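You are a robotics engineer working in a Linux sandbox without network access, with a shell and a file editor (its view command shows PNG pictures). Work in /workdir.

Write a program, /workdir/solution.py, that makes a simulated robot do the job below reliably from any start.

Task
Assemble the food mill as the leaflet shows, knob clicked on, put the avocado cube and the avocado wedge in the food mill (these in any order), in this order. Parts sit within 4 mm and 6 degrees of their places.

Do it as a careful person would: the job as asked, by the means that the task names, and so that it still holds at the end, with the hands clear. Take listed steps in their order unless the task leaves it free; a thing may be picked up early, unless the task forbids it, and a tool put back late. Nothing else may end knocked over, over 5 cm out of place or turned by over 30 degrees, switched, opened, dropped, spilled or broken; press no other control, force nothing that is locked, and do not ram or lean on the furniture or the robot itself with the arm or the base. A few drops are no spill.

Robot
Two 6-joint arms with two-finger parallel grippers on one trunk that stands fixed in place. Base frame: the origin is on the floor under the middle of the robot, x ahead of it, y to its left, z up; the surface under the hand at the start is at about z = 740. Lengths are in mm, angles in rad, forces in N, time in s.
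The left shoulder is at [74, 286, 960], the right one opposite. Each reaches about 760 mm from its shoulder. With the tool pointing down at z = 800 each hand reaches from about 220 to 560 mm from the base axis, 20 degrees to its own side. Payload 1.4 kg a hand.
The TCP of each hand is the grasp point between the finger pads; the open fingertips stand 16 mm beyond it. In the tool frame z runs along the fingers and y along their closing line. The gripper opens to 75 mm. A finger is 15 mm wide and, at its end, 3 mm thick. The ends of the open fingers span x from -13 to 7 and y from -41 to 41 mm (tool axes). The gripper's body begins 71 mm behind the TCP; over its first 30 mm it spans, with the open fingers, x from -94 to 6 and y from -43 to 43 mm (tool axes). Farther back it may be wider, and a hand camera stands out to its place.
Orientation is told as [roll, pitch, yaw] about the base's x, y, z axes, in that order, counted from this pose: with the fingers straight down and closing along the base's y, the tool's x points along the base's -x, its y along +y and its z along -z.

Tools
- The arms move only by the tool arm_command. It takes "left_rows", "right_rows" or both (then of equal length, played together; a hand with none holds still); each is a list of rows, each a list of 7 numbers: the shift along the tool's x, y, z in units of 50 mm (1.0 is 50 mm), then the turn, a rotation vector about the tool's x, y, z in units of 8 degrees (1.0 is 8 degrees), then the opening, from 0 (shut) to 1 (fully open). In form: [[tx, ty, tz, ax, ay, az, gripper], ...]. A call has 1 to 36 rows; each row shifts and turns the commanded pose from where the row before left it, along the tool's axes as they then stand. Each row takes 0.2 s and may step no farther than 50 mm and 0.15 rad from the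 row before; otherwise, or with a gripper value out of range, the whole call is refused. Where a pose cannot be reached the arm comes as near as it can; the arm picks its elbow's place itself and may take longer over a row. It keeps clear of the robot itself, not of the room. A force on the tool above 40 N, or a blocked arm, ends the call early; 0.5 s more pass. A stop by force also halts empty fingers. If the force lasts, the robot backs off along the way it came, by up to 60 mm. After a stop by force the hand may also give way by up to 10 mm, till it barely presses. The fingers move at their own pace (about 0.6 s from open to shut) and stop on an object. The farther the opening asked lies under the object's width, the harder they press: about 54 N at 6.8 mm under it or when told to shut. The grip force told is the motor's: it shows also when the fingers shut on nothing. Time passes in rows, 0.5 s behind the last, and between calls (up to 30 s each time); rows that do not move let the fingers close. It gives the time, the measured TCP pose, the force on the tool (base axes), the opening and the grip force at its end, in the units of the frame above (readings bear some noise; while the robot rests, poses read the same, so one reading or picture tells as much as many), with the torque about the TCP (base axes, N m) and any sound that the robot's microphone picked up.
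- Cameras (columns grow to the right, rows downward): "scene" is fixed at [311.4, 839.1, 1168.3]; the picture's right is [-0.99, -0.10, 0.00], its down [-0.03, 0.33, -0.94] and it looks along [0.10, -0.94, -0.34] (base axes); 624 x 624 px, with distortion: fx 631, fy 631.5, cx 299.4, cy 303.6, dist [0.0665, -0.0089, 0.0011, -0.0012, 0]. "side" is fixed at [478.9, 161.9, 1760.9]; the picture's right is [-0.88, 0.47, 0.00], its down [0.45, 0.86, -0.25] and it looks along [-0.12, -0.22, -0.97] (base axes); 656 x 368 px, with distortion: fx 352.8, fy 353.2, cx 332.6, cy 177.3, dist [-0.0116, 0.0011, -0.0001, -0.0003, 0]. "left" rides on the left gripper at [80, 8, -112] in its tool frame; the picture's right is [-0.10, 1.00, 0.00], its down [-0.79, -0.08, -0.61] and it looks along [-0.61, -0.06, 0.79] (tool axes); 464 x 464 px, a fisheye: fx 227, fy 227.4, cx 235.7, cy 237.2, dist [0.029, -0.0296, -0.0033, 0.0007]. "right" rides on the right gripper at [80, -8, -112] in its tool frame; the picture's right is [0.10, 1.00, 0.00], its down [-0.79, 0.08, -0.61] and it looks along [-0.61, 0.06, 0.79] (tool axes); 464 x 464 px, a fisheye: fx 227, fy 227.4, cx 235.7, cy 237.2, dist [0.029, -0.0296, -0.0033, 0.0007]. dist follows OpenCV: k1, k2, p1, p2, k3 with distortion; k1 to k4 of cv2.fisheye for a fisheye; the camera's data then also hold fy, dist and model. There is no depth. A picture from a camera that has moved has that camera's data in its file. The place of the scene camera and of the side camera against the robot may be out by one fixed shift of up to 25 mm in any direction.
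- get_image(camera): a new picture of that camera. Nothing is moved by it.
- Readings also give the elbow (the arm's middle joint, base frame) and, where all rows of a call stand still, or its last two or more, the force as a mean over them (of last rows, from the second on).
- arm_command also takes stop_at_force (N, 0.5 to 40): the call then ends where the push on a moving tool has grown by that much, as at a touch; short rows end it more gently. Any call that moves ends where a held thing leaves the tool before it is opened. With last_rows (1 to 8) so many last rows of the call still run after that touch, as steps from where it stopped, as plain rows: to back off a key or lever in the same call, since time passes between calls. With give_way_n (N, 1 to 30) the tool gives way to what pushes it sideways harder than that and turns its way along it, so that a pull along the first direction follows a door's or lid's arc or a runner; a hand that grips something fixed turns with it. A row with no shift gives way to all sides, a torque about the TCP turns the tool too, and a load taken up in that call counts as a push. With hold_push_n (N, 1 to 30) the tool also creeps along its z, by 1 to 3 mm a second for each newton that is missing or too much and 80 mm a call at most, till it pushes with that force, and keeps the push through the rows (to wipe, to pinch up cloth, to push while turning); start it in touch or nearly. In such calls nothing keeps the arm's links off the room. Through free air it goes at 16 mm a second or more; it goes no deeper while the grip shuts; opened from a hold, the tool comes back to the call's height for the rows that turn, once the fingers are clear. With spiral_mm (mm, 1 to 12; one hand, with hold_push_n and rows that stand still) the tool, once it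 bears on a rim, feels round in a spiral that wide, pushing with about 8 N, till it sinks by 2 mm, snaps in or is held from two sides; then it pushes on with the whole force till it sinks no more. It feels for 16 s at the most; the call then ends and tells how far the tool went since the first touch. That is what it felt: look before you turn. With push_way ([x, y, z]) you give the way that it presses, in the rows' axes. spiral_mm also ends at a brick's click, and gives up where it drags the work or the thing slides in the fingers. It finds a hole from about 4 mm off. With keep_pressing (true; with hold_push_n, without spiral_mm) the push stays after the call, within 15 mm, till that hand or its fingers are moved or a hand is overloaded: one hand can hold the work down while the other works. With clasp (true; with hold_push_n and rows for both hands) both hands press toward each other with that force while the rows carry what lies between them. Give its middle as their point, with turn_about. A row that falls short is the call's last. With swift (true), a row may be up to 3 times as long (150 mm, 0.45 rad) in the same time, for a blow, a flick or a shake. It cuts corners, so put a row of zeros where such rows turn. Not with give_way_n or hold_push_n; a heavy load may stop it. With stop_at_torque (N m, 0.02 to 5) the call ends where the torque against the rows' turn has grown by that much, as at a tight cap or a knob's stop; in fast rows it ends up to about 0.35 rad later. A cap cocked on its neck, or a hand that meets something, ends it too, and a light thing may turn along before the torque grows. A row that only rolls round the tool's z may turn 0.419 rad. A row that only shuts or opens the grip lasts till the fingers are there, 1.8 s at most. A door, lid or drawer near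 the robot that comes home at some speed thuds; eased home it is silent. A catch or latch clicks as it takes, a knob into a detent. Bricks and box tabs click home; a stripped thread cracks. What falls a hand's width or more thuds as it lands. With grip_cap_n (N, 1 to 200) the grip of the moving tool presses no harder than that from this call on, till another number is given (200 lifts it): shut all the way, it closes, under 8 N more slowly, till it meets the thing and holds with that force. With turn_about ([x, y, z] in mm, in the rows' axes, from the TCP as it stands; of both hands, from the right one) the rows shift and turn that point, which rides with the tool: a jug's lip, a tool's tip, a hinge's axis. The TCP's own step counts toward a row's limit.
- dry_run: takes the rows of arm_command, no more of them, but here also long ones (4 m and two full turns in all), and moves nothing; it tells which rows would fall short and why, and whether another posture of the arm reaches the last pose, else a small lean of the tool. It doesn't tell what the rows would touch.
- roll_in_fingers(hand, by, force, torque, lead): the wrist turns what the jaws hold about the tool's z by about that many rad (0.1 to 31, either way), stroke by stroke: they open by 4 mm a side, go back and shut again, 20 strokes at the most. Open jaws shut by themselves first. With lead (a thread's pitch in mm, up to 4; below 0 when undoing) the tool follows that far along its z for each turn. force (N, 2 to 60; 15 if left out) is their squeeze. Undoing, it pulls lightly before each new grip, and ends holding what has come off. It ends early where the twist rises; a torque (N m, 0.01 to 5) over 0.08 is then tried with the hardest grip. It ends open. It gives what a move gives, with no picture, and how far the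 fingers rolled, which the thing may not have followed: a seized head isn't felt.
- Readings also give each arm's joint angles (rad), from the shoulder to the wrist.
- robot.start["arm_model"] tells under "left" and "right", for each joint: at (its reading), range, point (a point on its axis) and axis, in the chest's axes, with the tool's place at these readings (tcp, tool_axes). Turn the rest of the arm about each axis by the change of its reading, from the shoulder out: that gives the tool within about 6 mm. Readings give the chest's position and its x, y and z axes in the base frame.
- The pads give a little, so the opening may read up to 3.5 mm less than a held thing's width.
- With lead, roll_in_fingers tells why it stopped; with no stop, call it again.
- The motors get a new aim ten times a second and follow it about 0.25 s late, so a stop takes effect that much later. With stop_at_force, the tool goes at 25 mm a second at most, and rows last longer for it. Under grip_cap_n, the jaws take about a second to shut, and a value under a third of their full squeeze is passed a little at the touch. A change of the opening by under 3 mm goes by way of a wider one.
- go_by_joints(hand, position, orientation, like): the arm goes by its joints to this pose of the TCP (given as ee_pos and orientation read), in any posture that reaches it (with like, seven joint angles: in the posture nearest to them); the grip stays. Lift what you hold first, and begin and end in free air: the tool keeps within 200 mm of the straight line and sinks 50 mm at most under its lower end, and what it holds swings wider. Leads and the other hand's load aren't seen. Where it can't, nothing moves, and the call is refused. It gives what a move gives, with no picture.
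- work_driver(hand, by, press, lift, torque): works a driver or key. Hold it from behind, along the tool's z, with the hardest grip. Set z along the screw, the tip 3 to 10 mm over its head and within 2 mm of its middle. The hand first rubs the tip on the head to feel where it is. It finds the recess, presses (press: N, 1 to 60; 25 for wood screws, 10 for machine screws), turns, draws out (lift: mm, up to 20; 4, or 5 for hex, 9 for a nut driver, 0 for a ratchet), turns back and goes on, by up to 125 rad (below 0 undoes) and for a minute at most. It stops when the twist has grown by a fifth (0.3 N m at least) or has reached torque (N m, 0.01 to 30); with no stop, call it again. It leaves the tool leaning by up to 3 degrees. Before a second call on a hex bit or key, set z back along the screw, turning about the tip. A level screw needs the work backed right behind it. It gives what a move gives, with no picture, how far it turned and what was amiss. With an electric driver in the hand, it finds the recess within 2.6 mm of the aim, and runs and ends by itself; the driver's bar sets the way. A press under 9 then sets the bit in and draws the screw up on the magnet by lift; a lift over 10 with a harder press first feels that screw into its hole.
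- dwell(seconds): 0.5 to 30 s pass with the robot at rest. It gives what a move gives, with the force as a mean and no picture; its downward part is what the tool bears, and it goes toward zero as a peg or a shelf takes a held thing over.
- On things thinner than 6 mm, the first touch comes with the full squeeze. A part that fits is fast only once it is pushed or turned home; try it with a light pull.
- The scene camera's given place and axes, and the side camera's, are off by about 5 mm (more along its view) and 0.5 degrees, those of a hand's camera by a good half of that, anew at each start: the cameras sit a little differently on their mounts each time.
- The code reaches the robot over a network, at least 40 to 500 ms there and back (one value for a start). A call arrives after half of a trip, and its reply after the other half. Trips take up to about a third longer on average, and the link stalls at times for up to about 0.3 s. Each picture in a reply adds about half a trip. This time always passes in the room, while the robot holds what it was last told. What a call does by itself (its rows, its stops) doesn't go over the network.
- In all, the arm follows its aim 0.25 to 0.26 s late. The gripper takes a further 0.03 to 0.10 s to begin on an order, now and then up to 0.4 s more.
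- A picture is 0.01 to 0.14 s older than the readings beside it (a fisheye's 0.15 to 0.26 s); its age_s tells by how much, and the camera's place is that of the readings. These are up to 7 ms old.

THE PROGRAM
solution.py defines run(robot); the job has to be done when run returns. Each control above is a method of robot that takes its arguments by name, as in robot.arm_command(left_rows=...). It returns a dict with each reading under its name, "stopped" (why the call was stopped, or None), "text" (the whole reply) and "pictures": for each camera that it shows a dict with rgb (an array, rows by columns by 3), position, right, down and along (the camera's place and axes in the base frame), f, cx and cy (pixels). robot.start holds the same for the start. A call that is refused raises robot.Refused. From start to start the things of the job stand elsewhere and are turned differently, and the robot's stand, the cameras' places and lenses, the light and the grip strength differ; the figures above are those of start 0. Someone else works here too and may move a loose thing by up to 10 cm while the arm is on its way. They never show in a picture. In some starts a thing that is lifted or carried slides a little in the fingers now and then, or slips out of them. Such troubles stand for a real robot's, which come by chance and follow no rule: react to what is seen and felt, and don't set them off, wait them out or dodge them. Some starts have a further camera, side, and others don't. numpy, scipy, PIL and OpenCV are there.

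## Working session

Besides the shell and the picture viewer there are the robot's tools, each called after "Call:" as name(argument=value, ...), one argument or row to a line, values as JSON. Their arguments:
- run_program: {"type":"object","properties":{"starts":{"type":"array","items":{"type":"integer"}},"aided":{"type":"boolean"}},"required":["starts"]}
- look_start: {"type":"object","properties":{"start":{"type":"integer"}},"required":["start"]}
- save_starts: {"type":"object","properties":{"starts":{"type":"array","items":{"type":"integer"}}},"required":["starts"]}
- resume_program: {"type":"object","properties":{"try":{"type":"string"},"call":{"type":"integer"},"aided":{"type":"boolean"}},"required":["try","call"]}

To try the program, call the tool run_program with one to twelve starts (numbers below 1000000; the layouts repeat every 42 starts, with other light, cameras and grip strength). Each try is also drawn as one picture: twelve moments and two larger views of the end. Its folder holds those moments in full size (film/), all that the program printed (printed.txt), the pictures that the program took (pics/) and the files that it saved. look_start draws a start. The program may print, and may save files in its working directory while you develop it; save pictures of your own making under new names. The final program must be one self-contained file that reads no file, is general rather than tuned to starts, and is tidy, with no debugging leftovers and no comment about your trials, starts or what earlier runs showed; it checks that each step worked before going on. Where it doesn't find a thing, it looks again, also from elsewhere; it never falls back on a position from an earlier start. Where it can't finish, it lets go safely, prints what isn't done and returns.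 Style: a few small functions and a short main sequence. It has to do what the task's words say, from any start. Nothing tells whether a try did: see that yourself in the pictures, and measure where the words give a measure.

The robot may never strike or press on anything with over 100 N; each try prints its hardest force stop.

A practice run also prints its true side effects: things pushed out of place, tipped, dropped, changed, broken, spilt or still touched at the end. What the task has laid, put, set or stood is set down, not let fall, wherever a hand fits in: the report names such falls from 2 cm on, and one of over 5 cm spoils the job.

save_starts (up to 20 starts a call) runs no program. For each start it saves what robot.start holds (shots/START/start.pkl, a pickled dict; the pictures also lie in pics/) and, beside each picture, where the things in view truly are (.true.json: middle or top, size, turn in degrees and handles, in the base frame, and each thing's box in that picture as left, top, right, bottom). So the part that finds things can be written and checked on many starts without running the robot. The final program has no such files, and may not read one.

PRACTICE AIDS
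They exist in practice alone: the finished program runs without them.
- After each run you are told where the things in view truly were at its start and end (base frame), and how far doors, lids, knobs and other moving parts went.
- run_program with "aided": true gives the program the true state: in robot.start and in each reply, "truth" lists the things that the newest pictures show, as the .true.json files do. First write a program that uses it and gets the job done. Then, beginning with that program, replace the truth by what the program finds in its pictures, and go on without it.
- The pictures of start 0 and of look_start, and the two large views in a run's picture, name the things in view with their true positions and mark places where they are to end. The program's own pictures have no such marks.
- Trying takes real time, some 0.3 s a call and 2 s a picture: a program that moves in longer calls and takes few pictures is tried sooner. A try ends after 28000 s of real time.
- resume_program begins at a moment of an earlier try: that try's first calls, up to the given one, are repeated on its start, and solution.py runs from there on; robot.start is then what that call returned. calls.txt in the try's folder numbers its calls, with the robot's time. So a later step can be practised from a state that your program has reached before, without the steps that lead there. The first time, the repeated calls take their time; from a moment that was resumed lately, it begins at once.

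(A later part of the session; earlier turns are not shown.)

View /workdir/v/a.png

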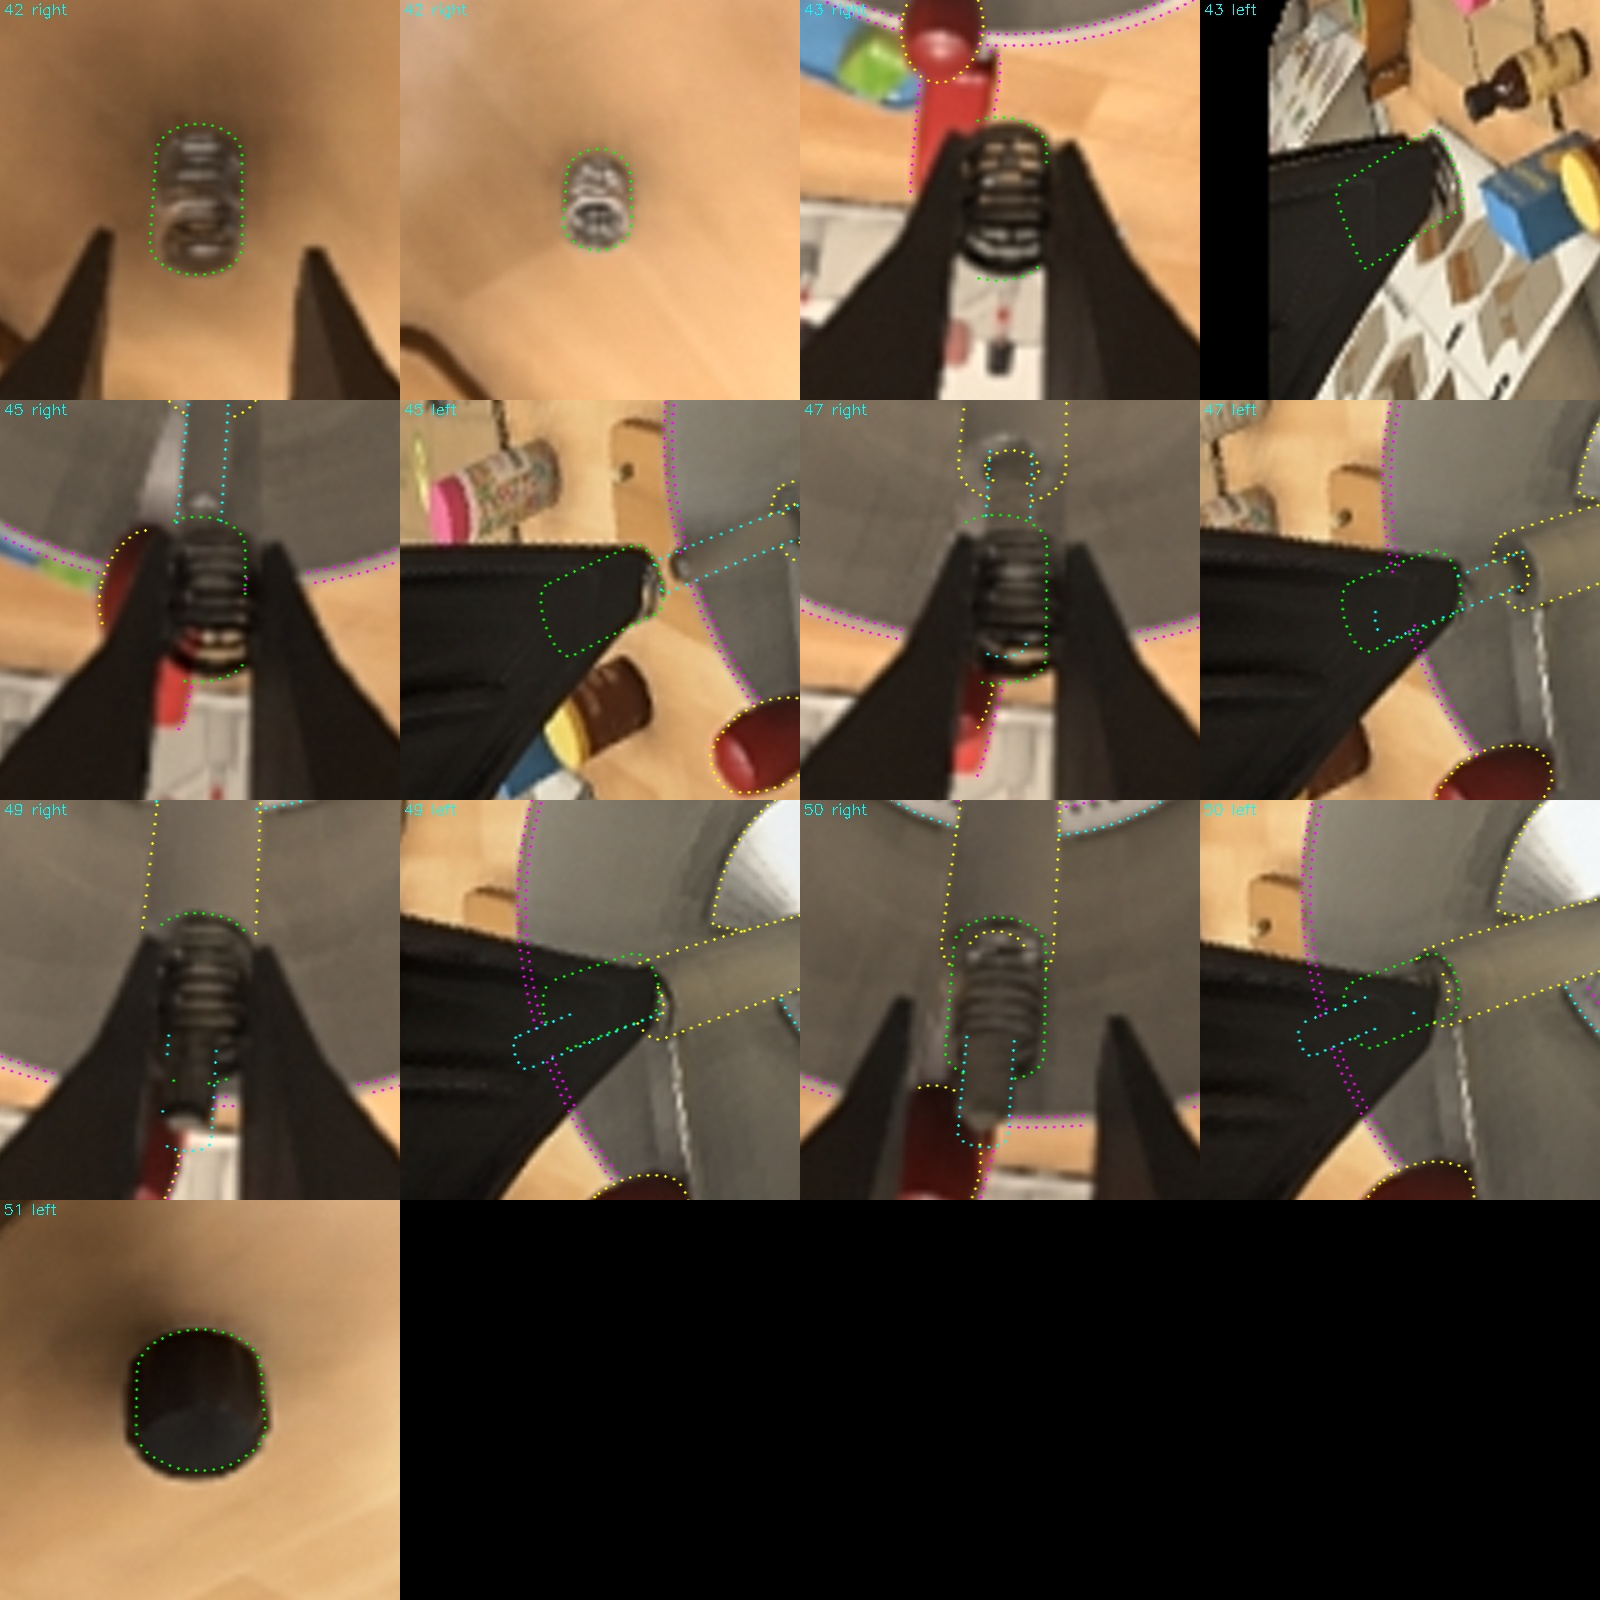

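```bash
cd /workdir; wc -l src/*.py; cat src/a_base.py src/b_edges.py src/c_hand.py
```

```text
  207 src/a_base.py
  139 src/b_edges.py
   54 src/c_hand.py
  135 src/d_map.py
   61 src/e_things.py
  121 src/f_search.py
   55 src/g_room.py
  114 src/h_arm.py
  127 src/i_plan.py
  136 src/j_steps.py
 1149 total
import cv2
import numpy as np
from scipy import ndimage
from scipy.optimize import least_squares
from scipy.spatial import cKDTree
from scipy.spatial.transform import Rotation

TABLE = 740.0
UP = np.array([0.0, 0.0, 1.0])


class Trouble(Exception):
    """A step that did not work out."""


# ---------------------------------------------------------------- poses (4 x 4 matrices, mm)

def pose(at=(0, 0, 0), turn=np.eye(3)):
    at = np.asarray(at, float)
    out = np.zeros(np.broadcast_shapes(at.shape[:-1], turn.shape[:-2]) + (4, 4))
    out[..., :3, :3], out[..., :3, 3], out[..., 3, 3] = turn, at, 1
    return out


def spin(axis, angle):
    """Turn about the axis 'x', 'y' or 'z'."""
    i, j = {'x': (1, 2), 'y': (2, 0), 'z': (0, 1)}[axis]
    out = np.tile(np.eye(4), np.shape(angle) + (1, 1))
    out[..., i, i] = out[..., j, j] = np.cos(angle)
    out[..., j, i], out[..., i, j] = np.sin(angle), -np.sin(angle)
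    return out


def nudge(six):
    """Pose from a shift in mm and a rotation vector in degrees."""
    six = np.asarray(six, float)
    turn = Rotation.from_rotvec(six[..., 3:].reshape(-1, 3), degrees=True).as_matrix()
    return pose(six[..., :3], turn.reshape(six.shape[:-1] + (3, 3)))


def six(frame):
    """Shift in mm and rotation vector in degrees of a pose."""
    turn = Rotation.from_matrix(frame[..., :3, :3].reshape(-1, 3, 3)).as_rotvec(degrees=True)
    return np.concatenate([frame[..., :3, 3], turn.reshape(frame.shape[:-2] + (3,))], -1)


def about(point, frame):
    """The same move, made about another point."""
    return pose(point) @ frame @ pose(-np.asarray(point))


def lifted(frame, height):
    return pose(np.multiply.outer(height, UP)) @ frame


def apply(frame, points):
    return points @ np.swapaxes(frame[..., :3, :3], -1, -2) + frame[..., None, :3, 3]


def unit(vector):
    return vector / (norm(vector, axis=-1, keepdims=True) + 1e-12)


def wrap(angle):
    return (angle + np.pi) % (2 * np.pi) - np.pi


def azimuth(vector):
    return np.arctan2(vector[..., 1], vector[..., 0])


def pointing(at, heading, pitch=0.0):
    """Tool pose: fingers down, then tipped by pitch toward heading; the camera trails behind."""
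    return pose(at) @ spin('z', heading) @ spin('y', np.pi - np.asarray(pitch))


def grid(*axes):
    return np.stack(np.meshgrid(*axes, indexing='ij'), -1).reshape(-1, len(axes))


def rising(value, low, high):
    return np.clip((value - low) / (high - low), 0, 1)


inv, norm = np.linalg.inv, np.linalg.norm

# ---------------------------------------------------------------- arm kinematics

UPPER_ARM, FOREARM, FOREARM_BEND, WRIST = 264.0, 252.24, 0.2402, 74.0
HAND = np.array([44.0, 0.0, 166.3])


def links(side, q):
    """Frames at shoulder, elbow, forearm's end, wrist and TCP. side is 1 (right) or -1 (left)."""
    q = np.moveaxis(q, -1, 0)
    shoulder = pose([60, -300 * side, 960]) @ spin('z', side * q[0]) @ pose([20, 0, 0])
    elbow = shoulder @ spin('y', q[1]) @ pose(UPPER_ARM * UP)
    end = elbow @ spin('y', q[2] - FOREARM_BEND) @ pose(FOREARM * UP)
    wrist = end @ spin('y', q[3] + FOREARM_BEND) @ pose(WRIST * UP)
    tcp = wrist @ spin('x', side * (q[4] - np.pi / 2)) @ spin('z', side * q[5]) @ pose(HAND)
    return shoulder, elbow, end, wrist, tcp


def forward(side, q):
    return links(side, q)[-1]


def inverse(side, tcp):
    """Joint angles for a TCP pose, elbow up; nan where it is out of reach."""
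    wrist = tcp[..., :3, 3] - tcp[..., :3, :3] @ HAND - [60, -300 * side, 960]
    swing = azimuth(wrist)
    local = spin('z', -swing) @ tcp
    slope = np.arctan2(local[..., 0, 2], local[..., 2, 2]) % (2 * np.pi)
    lean = -np.arcsin(np.clip(local[..., 1, 2], -1, 1))
    roll = np.arctan2(local[..., 1, 0], local[..., 1, 1])
    out = np.hypot(wrist[..., 0], wrist[..., 1]) - 20 - WRIST * np.sin(slope)
    up = wrist[..., 2] - WRIST * np.cos(slope)
    cosine = (out ** 2 + up ** 2 - UPPER_ARM ** 2 - FOREARM ** 2) / (2 * UPPER_ARM * FOREARM)
    bend = np.arccos(np.where(np.abs(cosine) < 1, cosine, np.nan))
    lift = np.arctan2(out, up) - np.arctan2(FOREARM * np.sin(bend), UPPER_ARM + FOREARM * cosine)
    elbow = bend + FOREARM_BEND
    return np.stack([side * swing, lift, elbow, slope - lift - elbow, side * lean + np.pi / 2, side * roll], -1)


# ---------------------------------------------------------------- pictures

def picture_frame(picture):
    axes = np.array([picture['right'], picture['down'], picture['along']]).T
    return pose(picture['position'], Rotation.from_matrix(axes).as_matrix())


class View:
    """A hand camera's picture with the joint readings q, their error, and the camera's pose."""

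    def __init__(self, picture, arm):
        self.arm, self.width, self.rgb, self.play = arm, arm.width, picture['rgb'], 1.5
        self.q = inverse(arm.side, picture_frame(picture) @ inv(arm.stated))
        self.correct(arm.offset)
        self.focal = np.array([picture['f'], picture['fy']])
        self.centre = np.array([picture['cx'], picture['cy']])
        self.lens = np.r_[np.asarray(picture['dist'])[::-1], 1.0]
        self.clear = np.ones(self.rgb.shape[:2], np.uint8)

    def camera(self, error):
        return forward(self.arm.side, self.q + error) @ self.arm.mount

    def correct(self, error):
        self.error, self.frame = error, self.camera(error)
        self.eye, self.tool = self.frame[:3, 3], self.frame @ inv(self.arm.mount)

    def project(self, points):
        local = (points - self.eye) @ self.frame[:3, :3]
        side = np.hypot(local[..., 0], local[..., 1]) + 1e-9
        angle = np.minimum(np.arctan2(side, local[..., 2]), 1.3)
        return local[..., :2] * (angle * np.polyval(self.lens, angle ** 2) / side)[..., None] * self.focal + self.centre

    def lab(self, pixels):
        rgb = sample(self.rgb, pixels).astype(np.float32) / 255
        return cv2.cvtColor(rgb.reshape(1, -1, 3), cv2.COLOR_RGB2Lab).reshape(rgb.shape)

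    def rays(self, pixels):
        """Directions of these pixels in the camera's axes."""
        flat = (pixels - self.centre) / self.focal
        angle = radius = norm(flat, axis=-1, keepdims=True)
        for _ in range(8):
            angle = np.minimum(radius / np.polyval(self.lens, angle ** 2), 1.3)
        return np.concatenate([unit(flat) * np.sin(angle), np.cos(angle)], -1)


def sample(image, pixels, blend=cv2.INTER_LINEAR):
    """Values of a picture at any array of pixel places; 0 outside."""
    flat = pixels.reshape(-1, 2).astype(np.float32)
    table = np.pad(flat, ((0, 512 - len(flat) % 512), (0, 0))).reshape(-1, 512, 2)
    values = cv2.remap(image, table, None, blend)
    return values.reshape(table.size // 2, -1)[:len(flat)].reshape(pixels.shape[:-1] + image.shape[2:])


def tones(view):
    """Redness, yellowness and lightness of each pixel, as logarithms."""
    red, green, blue = np.log(cv2.GaussianBlur(view.rgb.astype(np.float32), (0, 0), 0.6) + 6).transpose(2, 0, 1)
    return np.dstack([red - green, green - blue, (red + green + blue) / 3])


def wood_tone(views):
    """The counter's tones in one camera's pictures; all colours are judged against them."""
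    seen = np.vstack([tones(view)[::4, ::4].reshape(-1, 3) for view in views])
    return np.median(seen[(np.abs(seen - [0.27, 0.4, 5.2]) < [0.13, 0.2, 0.5]).all(1)], 0)


WOOD, RED, GREEN, YELLOW, BLUE, GREY, BLACK, EDGE = range(8)


def colours(view):
    """How surely each pixel has each colour, or lies on an edge."""
    tone = (tones(view) - view.arm.wood).astype(np.float32)
    red, yellow, light = tone.transpose(2, 0, 1)
    red = np.where(view.rgb[..., 0] > 251, np.maximum(red, 0), red)
    black = rising(light, -0.55, -0.85) * rising(red, 0.25, 0.1)
    slope = norm(np.dstack([cv2.Sobel(tone, -1, 1, 0), cv2.Sobel(tone, -1, 0, 1)]), axis=2)
    return np.dstack([
        rising(np.abs(red), 0.2, 0.12) * rising(yellow, -0.2, -0.1) * rising(yellow, 0.32, 0.2) * rising(light, -0.7, -0.5),
        rising(red, 0.3, 0.5) * rising(yellow, 0.05, -0.1) * rising(yellow, -0.6, -0.5),
        rising(red, -0.2, -0.32) * rising(yellow, -0.05, 0.1),
        rising(yellow, 0.15, 0.3) * rising(np.abs(red + 0.05), 0.25, 0.18) * rising(light, -0.8, -0.6),
        rising(red + yellow, -0.85, -1.05),
        rising(red + yellow, -0.1, -0.3) * rising(red + yellow, -1.0, -0.8) * (1 - black),
        black, rising(slope, 0.08, 0.5)])
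# ---------------------------------------------------------------- shapes, and fitting them to pictures

LIGHTER, LESS_RED, LESS_GREEN, ANY_EDGE = np.array([[1.0, 0, 0], [0, -1, 0], [0, 0.6, -0.8], [0, 0, 0]])


def along(line, step):
    """Evenly spaced points on a line given by its corners."""
    line = np.asarray(line, float)
    run = np.r_[0, np.cumsum(norm(np.diff(line, axis=0), axis=1))]
    marks = np.union1d(np.linspace(0, run[-1], int(run[-1] / step) + 2), run if len(line) < 12 else [])
    return np.stack([np.interp(marks, run, column) for column in line.T], -1)


def ring(radius, z, count=64):
    angle = np.linspace(0, 2 * np.pi, count + 1)
    return np.stack([radius * np.cos(angle), radius * np.sin(angle), z + 0 * angle], -1)


def lathe(*profile, step=2.0):
    """Points on a turned body, from (radius, z) pairs."""
    return np.vstack([ring(r, z, max(int(6.3 * r / step), int(48 / step))) for r, z in along(profile, step)])


def rounded(length, width, corner, z):
    """Outline of a rectangle with round corners."""
    circle = ring(corner, z, 32)[:-1]
    line = circle + np.repeat([[1, 1, 0], [-1, 1, 0], [-1, -1, 0], [1, -1, 0]], 8, 0) * (np.array([length, width, 0]) / 2 - corner)
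    return np.vstack([line, line[:1]])


def block(low, high, corner=0.0, step=2.0):
    """Points on a box with round edges."""
    points = grid(*[np.linspace(a, b, int((b - a) / step) + 2) for a, b in zip(low, high)])
    points = points[(np.isclose(points, low) | np.isclose(points, high)).any(1)]
    core = np.clip(points, np.add(low, corner), np.subtract(high, corner))
    return core + corner * unit(points - core)


class Shape:
    """Pieces (surface points, colour, edge) and lines (corners, edge). A convex piece has an edge:
    the colour step (Lab) across its outline."""

    def __init__(self, pieces, lines=()):
        self.pieces, self.lines = pieces, list(lines)
        self.skin = np.vstack([points for points, _, _ in pieces])
        self.middle = (self.skin.min(0) + self.skin.max(0)) / 2
        self.size = norm(self.skin - self.middle, axis=1).max()

    def outline(self, view, frame, spacing=1.5):
        """Points on the edges that a view could show, their directions, and their colour steps."""
        lines, eye = list(self.lines), apply(inv(frame), view.eye[None])[0]
        for points, _, edge in self.pieces:
            if edge is not None:
                local = (points - eye) @ np.linalg.svd((points[::7].mean(0) - eye)[None])[2].T
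                corners = cv2.convexHull((1000 * local[:, 1:] / local[:, :1]).astype(np.float32), returnPoints=False)[:, 0]
                line = points[np.r_[corners, corners[0]]]
                pixels = view.project(apply(frame, line)).astype(np.float32)
                lines.append((line if cv2.contourArea(pixels, True) > 0 else line[::-1], edge))
        found = []
        for line, edge in lines:
            run = np.r_[0, np.cumsum(norm(np.diff(view.project(apply(frame, line)), axis=0), axis=1))]
            marks = np.arange(spacing / 2, run[-1], spacing)
            before, after = (np.stack([np.interp(marks + d, run, column) for column in line.T], -1) for d in (-0.3, 0.3))
            found.append(np.hstack([(before + after) / 2, unit(after - before), np.tile(edge, (len(marks), 1))]))
        return np.vstack(found)


def depth_picture(view, points):
    """For each pixel, how far it is to the nearest of these surface points."""
    depth = np.full(view.clear.shape, 1e4, np.float32)
    pixels = np.round(view.project(points)).astype(int)
    inside = ((pixels >= 0) & (pixels < depth.shape[::-1])).all(1)
    np.minimum.at(depth, (pixels[inside, 1], pixels[inside, 0]), norm(points[inside] - view.eye, axis=1).astype(np.float32))
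    return cv2.dilate(cv2.erode(depth, np.ones((5, 5))), np.ones((7, 7)))


def visible(view, points, depth):
    pixels = view.project(points)
    return (sample(view.clear, pixels) > 0) & (sample(depth, pixels, cv2.INTER_NEAREST) > norm(points - view.eye, axis=-1) - 5)


def edge_profiles(view, frame, outline, offsets):
    """Pixels and normals of an outline, and the edge strength at these offsets along the normals."""
    points, directions, edges = np.hsplit(outline, 3)
    pixels = view.project(apply(frame, points))
    way = unit(view.project(apply(frame, points + 0.1 * directions)) - pixels)
    normals = np.stack([way[..., 1], -way[..., 0]], -1)
    places = pixels[..., None, :] + offsets[:, None] * normals[..., None, :]
    change = view.lab(places + 0.8 * normals[..., None, :]) - view.lab(places - 0.8 * normals[..., None, :])
    signed = np.maximum(np.sum(change * edges[:, None], -1), 0)
    return pixels, normals, np.where(edges.any(1)[:, None], signed, norm(change * [0.7, 1, 1], axis=-1))


def nearest_edges(view, frame, outline, reach):
    """The edge in the picture that goes with each point of an outline, its normal, and a weight."""
    offsets = np.arange(-reach - 0.5, reach + 0.75, 0.5)
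    pixels, normals, strength = edge_profiles(view, frame, outline, offsets)
    strength = ndimage.gaussian_filter(strength, (0.7, 0.7))
    left, middle, right = strength[:, :-2], strength[:, 1:-1], strength[:, 2:]
    merit = middle / (middle + 8) * np.exp(-0.5 * (offsets[1:-1] / reach) ** 2) * ((middle >= left) & (middle >= right))
    best = np.arange(len(pixels)), merit.argmax(1)
    bend = np.maximum(2 * middle[best] - left[best] - right[best], 1e-3)
    offset = offsets[1:-1][best[1]] + np.clip(0.25 * (right[best] - left[best]) / bend, -0.25, 0.25)
    weight = (merit[best] > 0) * middle[best] ** 2 / (middle[best] ** 2 + 9)
    return pixels + offset[:, None] * normals, normals, weight


def fit(shapes, views, place, spread, reaches=(4, 3, 2, 1.5), others=None):
    """Move shapes onto the edges in the views. place(x, i, j) is the pose of shape i in view j for the
    numbers x, which start at 0 and are trusted within spread; others are points that may hide edges in each view.
    Gives x, and for each shape and view how many outline points lie on edges and how many there are."""
    spread = np.asarray(spread, float) + 1e-4
    x, steps = np.zeros(len(spread)), np.vstack([np.zeros(len(spread)), 0.01 * np.eye(len(spread))])
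    for reach in reaches:
        found = []
        for j, view in enumerate(views):
            frames = [place(x + steps, i, j) for i in range(len(shapes))]
            depth = depth_picture(view, np.vstack((others or [])[j:j + 1] + [apply(f[0], s.skin) for s, f in zip(shapes, frames)]))
            for i, (shape, frame) in enumerate(zip(shapes, frames)):
                outline = shape.outline(view, frame[0])
                outline = outline[visible(view, apply(frame[0], outline[:, :3]), depth)]
                if len(outline):
                    edges, normals, weight = nearest_edges(view, frame[0], outline, reach)
                    misses = np.sum((view.project(apply(frame, outline[:, :3])) - edges) * normals, -1)
                    found.append(np.vstack([0 * weight + i * len(views) + j, weight, misses[0], 100 * (misses[1:] - misses[0])]))
        found = np.hstack(found + [np.zeros((3 + len(x), 0))])
        (slot, weight, miss), slope, change = found[:3], found[3:], np.zeros(len(x))
        for width in (reach, reach / 2, reach / 3, reach / 4):
            trust = weight / (1 + ((miss + change @ slope) / width) ** 2) ** 2
            change = -np.linalg.solve(slope * trust @ slope.T + np.diag(spread ** -2.0), slope @ (trust * miss) + x / spread ** 2)
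        x = x + change
    counts = [np.bincount(slot.astype(int), w, len(shapes) * len(views)) for w in (weight * (np.abs(miss + change @ slope) < 0.8), None)]
    return x, *np.reshape(counts, (2, len(shapes), len(views)))


def edge_score(view, frames, outline, reach=1.0):
    """How well an outline lies on edges at each of these poses."""
    strength = edge_profiles(view, frames, outline, np.array([-reach, 0, reach]))[2].max(-1)
    return np.mean(strength / (strength + 8), -1)
# ---------------------------------------------------------------- the hand's shape, in the tool frame

FINGER = np.array([  # z, x of the back, thickness; the front is at x = 7
    [15, -6, 2.5], [8, -12.5, 3.5], [0, -20, 5], [-10, -28, 6.6], [-16, -33, 8.6], [-26, -43, 12.9],
    [-34, -53, 16.2], [-42, -66, 19.5], [-50, -85, 22], [-54, -94, 23], [-70, -94, 24]])
FINGER_EDGE = np.array([  # the open finger's outline as the hand's own camera sees it
    [7, 57.0, -42], [7, 53.7, -34], [7, 49.95, -25], [7, 46.1, -16], [7, 44.15, -10], [7, 42.45, 0], [7, 41.0, 8],
    [7, 39.8, 14.4], [7, 37.5, 14.4], [-4.3, 37.5, 14.4], [-6.4, 37.5, 12], [-13.8, 37.5, 4], [-19.7, 37.5, -4],
    [-25.9, 37.5, -14], [-33.7, 37.5, -26]])
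OPEN_FINGERS = Shape([(FINGER_EDGE, BLACK, None)], [(FINGER_EDGE[::-1], LIGHTER), (FINGER_EDGE * [1, -1, 1], LIGHTER)])


def hand_solids(width):
    """Convex pieces: slices of both fingers, then the slide, the body and the wrist."""
    cuts = [grid([back, 7], [width / 2, width / 2 + thick], [z]) for z, back, thick in FINGER]
    slices = [np.vstack(pair) * [1, side, 1] for pair in zip(cuts, cuts[1:]) for side in (1, -1)]
    return slices + [grid([-92, 7], [-width / 2 - 24, width / 2 + 24], [-72, -62]), grid([-94, 6], [-45, 45], [-100, -70]),
                     np.vstack([ring(31, -95, 16), ring(31, -200, 16)]) - [HAND[0], 0, 0]]


def finger_skins(width, step):
    z = np.arange(15, -66, -step)
    back, thick = (np.interp(-z, -FINGER[:, 0], FINGER[:, k]) for k in (1, 2))
    finger = np.vstack([grid(np.linspace(b, 7, int(2 + (7 - b) / step / 2)), [width / 2, width / 2 + t], [h]) for h, b, t in zip(z, back, thick)])
    return np.vstack([finger, finger * [1, -1, 1]])


def hand_skin(width):
    """Points on the fingers, and with some room to spare on the body, the wrist and the camera."""
    side = max(47, width / 2 + 26)
    return np.vstack([finger_skins(width, 4), block([-96, -side, -100], [9, side, -62], 4, 11),
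                      lathe((36, -112), (36, -200), step=15) - [HAND[0], 0, 0], along([[0, 0, -112], [60, 0, -112]], 8),
                      block([60, -27, -132], [100, 27, -92], 20, 9)])


def mask_hands(view, *hands):
    """Mark the black corners of a view, and these hands (pose, opening), as not usable."""
    hidden = np.ones(view.clear.shape, np.uint8)
    cv2.circle(hidden, tuple(view.centre.astype(int)), 240, 0, -1)
    for tool, width in hands:
        for solid in hand_solids(width):
            hull = cv2.convexHull(view.project(apply(tool, solid)).astype(np.float32))
            cv2.fillConvexPoly(hidden, np.round(hull).astype(np.int32), 1)
    view.clear = 1 - cv2.dilate(hidden, np.ones((4, 4)), borderValue=1, borderType=cv2.BORDER_CONSTANT)


def find_mount(views):
    """The camera's true pose on the hand, from where the open fingers show in these views."""
    stated, first = views[0].arm.stated, views[0]
    tries = stated @ nudge(grid(*[np.arange(-7.5, 8, 1.5)] * 2, np.arange(-12, 13, 1.5), [0], [0], [0]))
    outline = OPEN_FINGERS.outline(first, first.tool, 6)
    rough = tries[edge_score(first, first.frame @ inv(tries), outline).argmax()]
    x = fit([OPEN_FINGERS], views, lambda x, i, j: views[j].frame @ inv(rough @ nudge(x)), [3, 3, 3, 0.1, 0.1, 0.1])[0]
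    return rough @ nudge(x)
```

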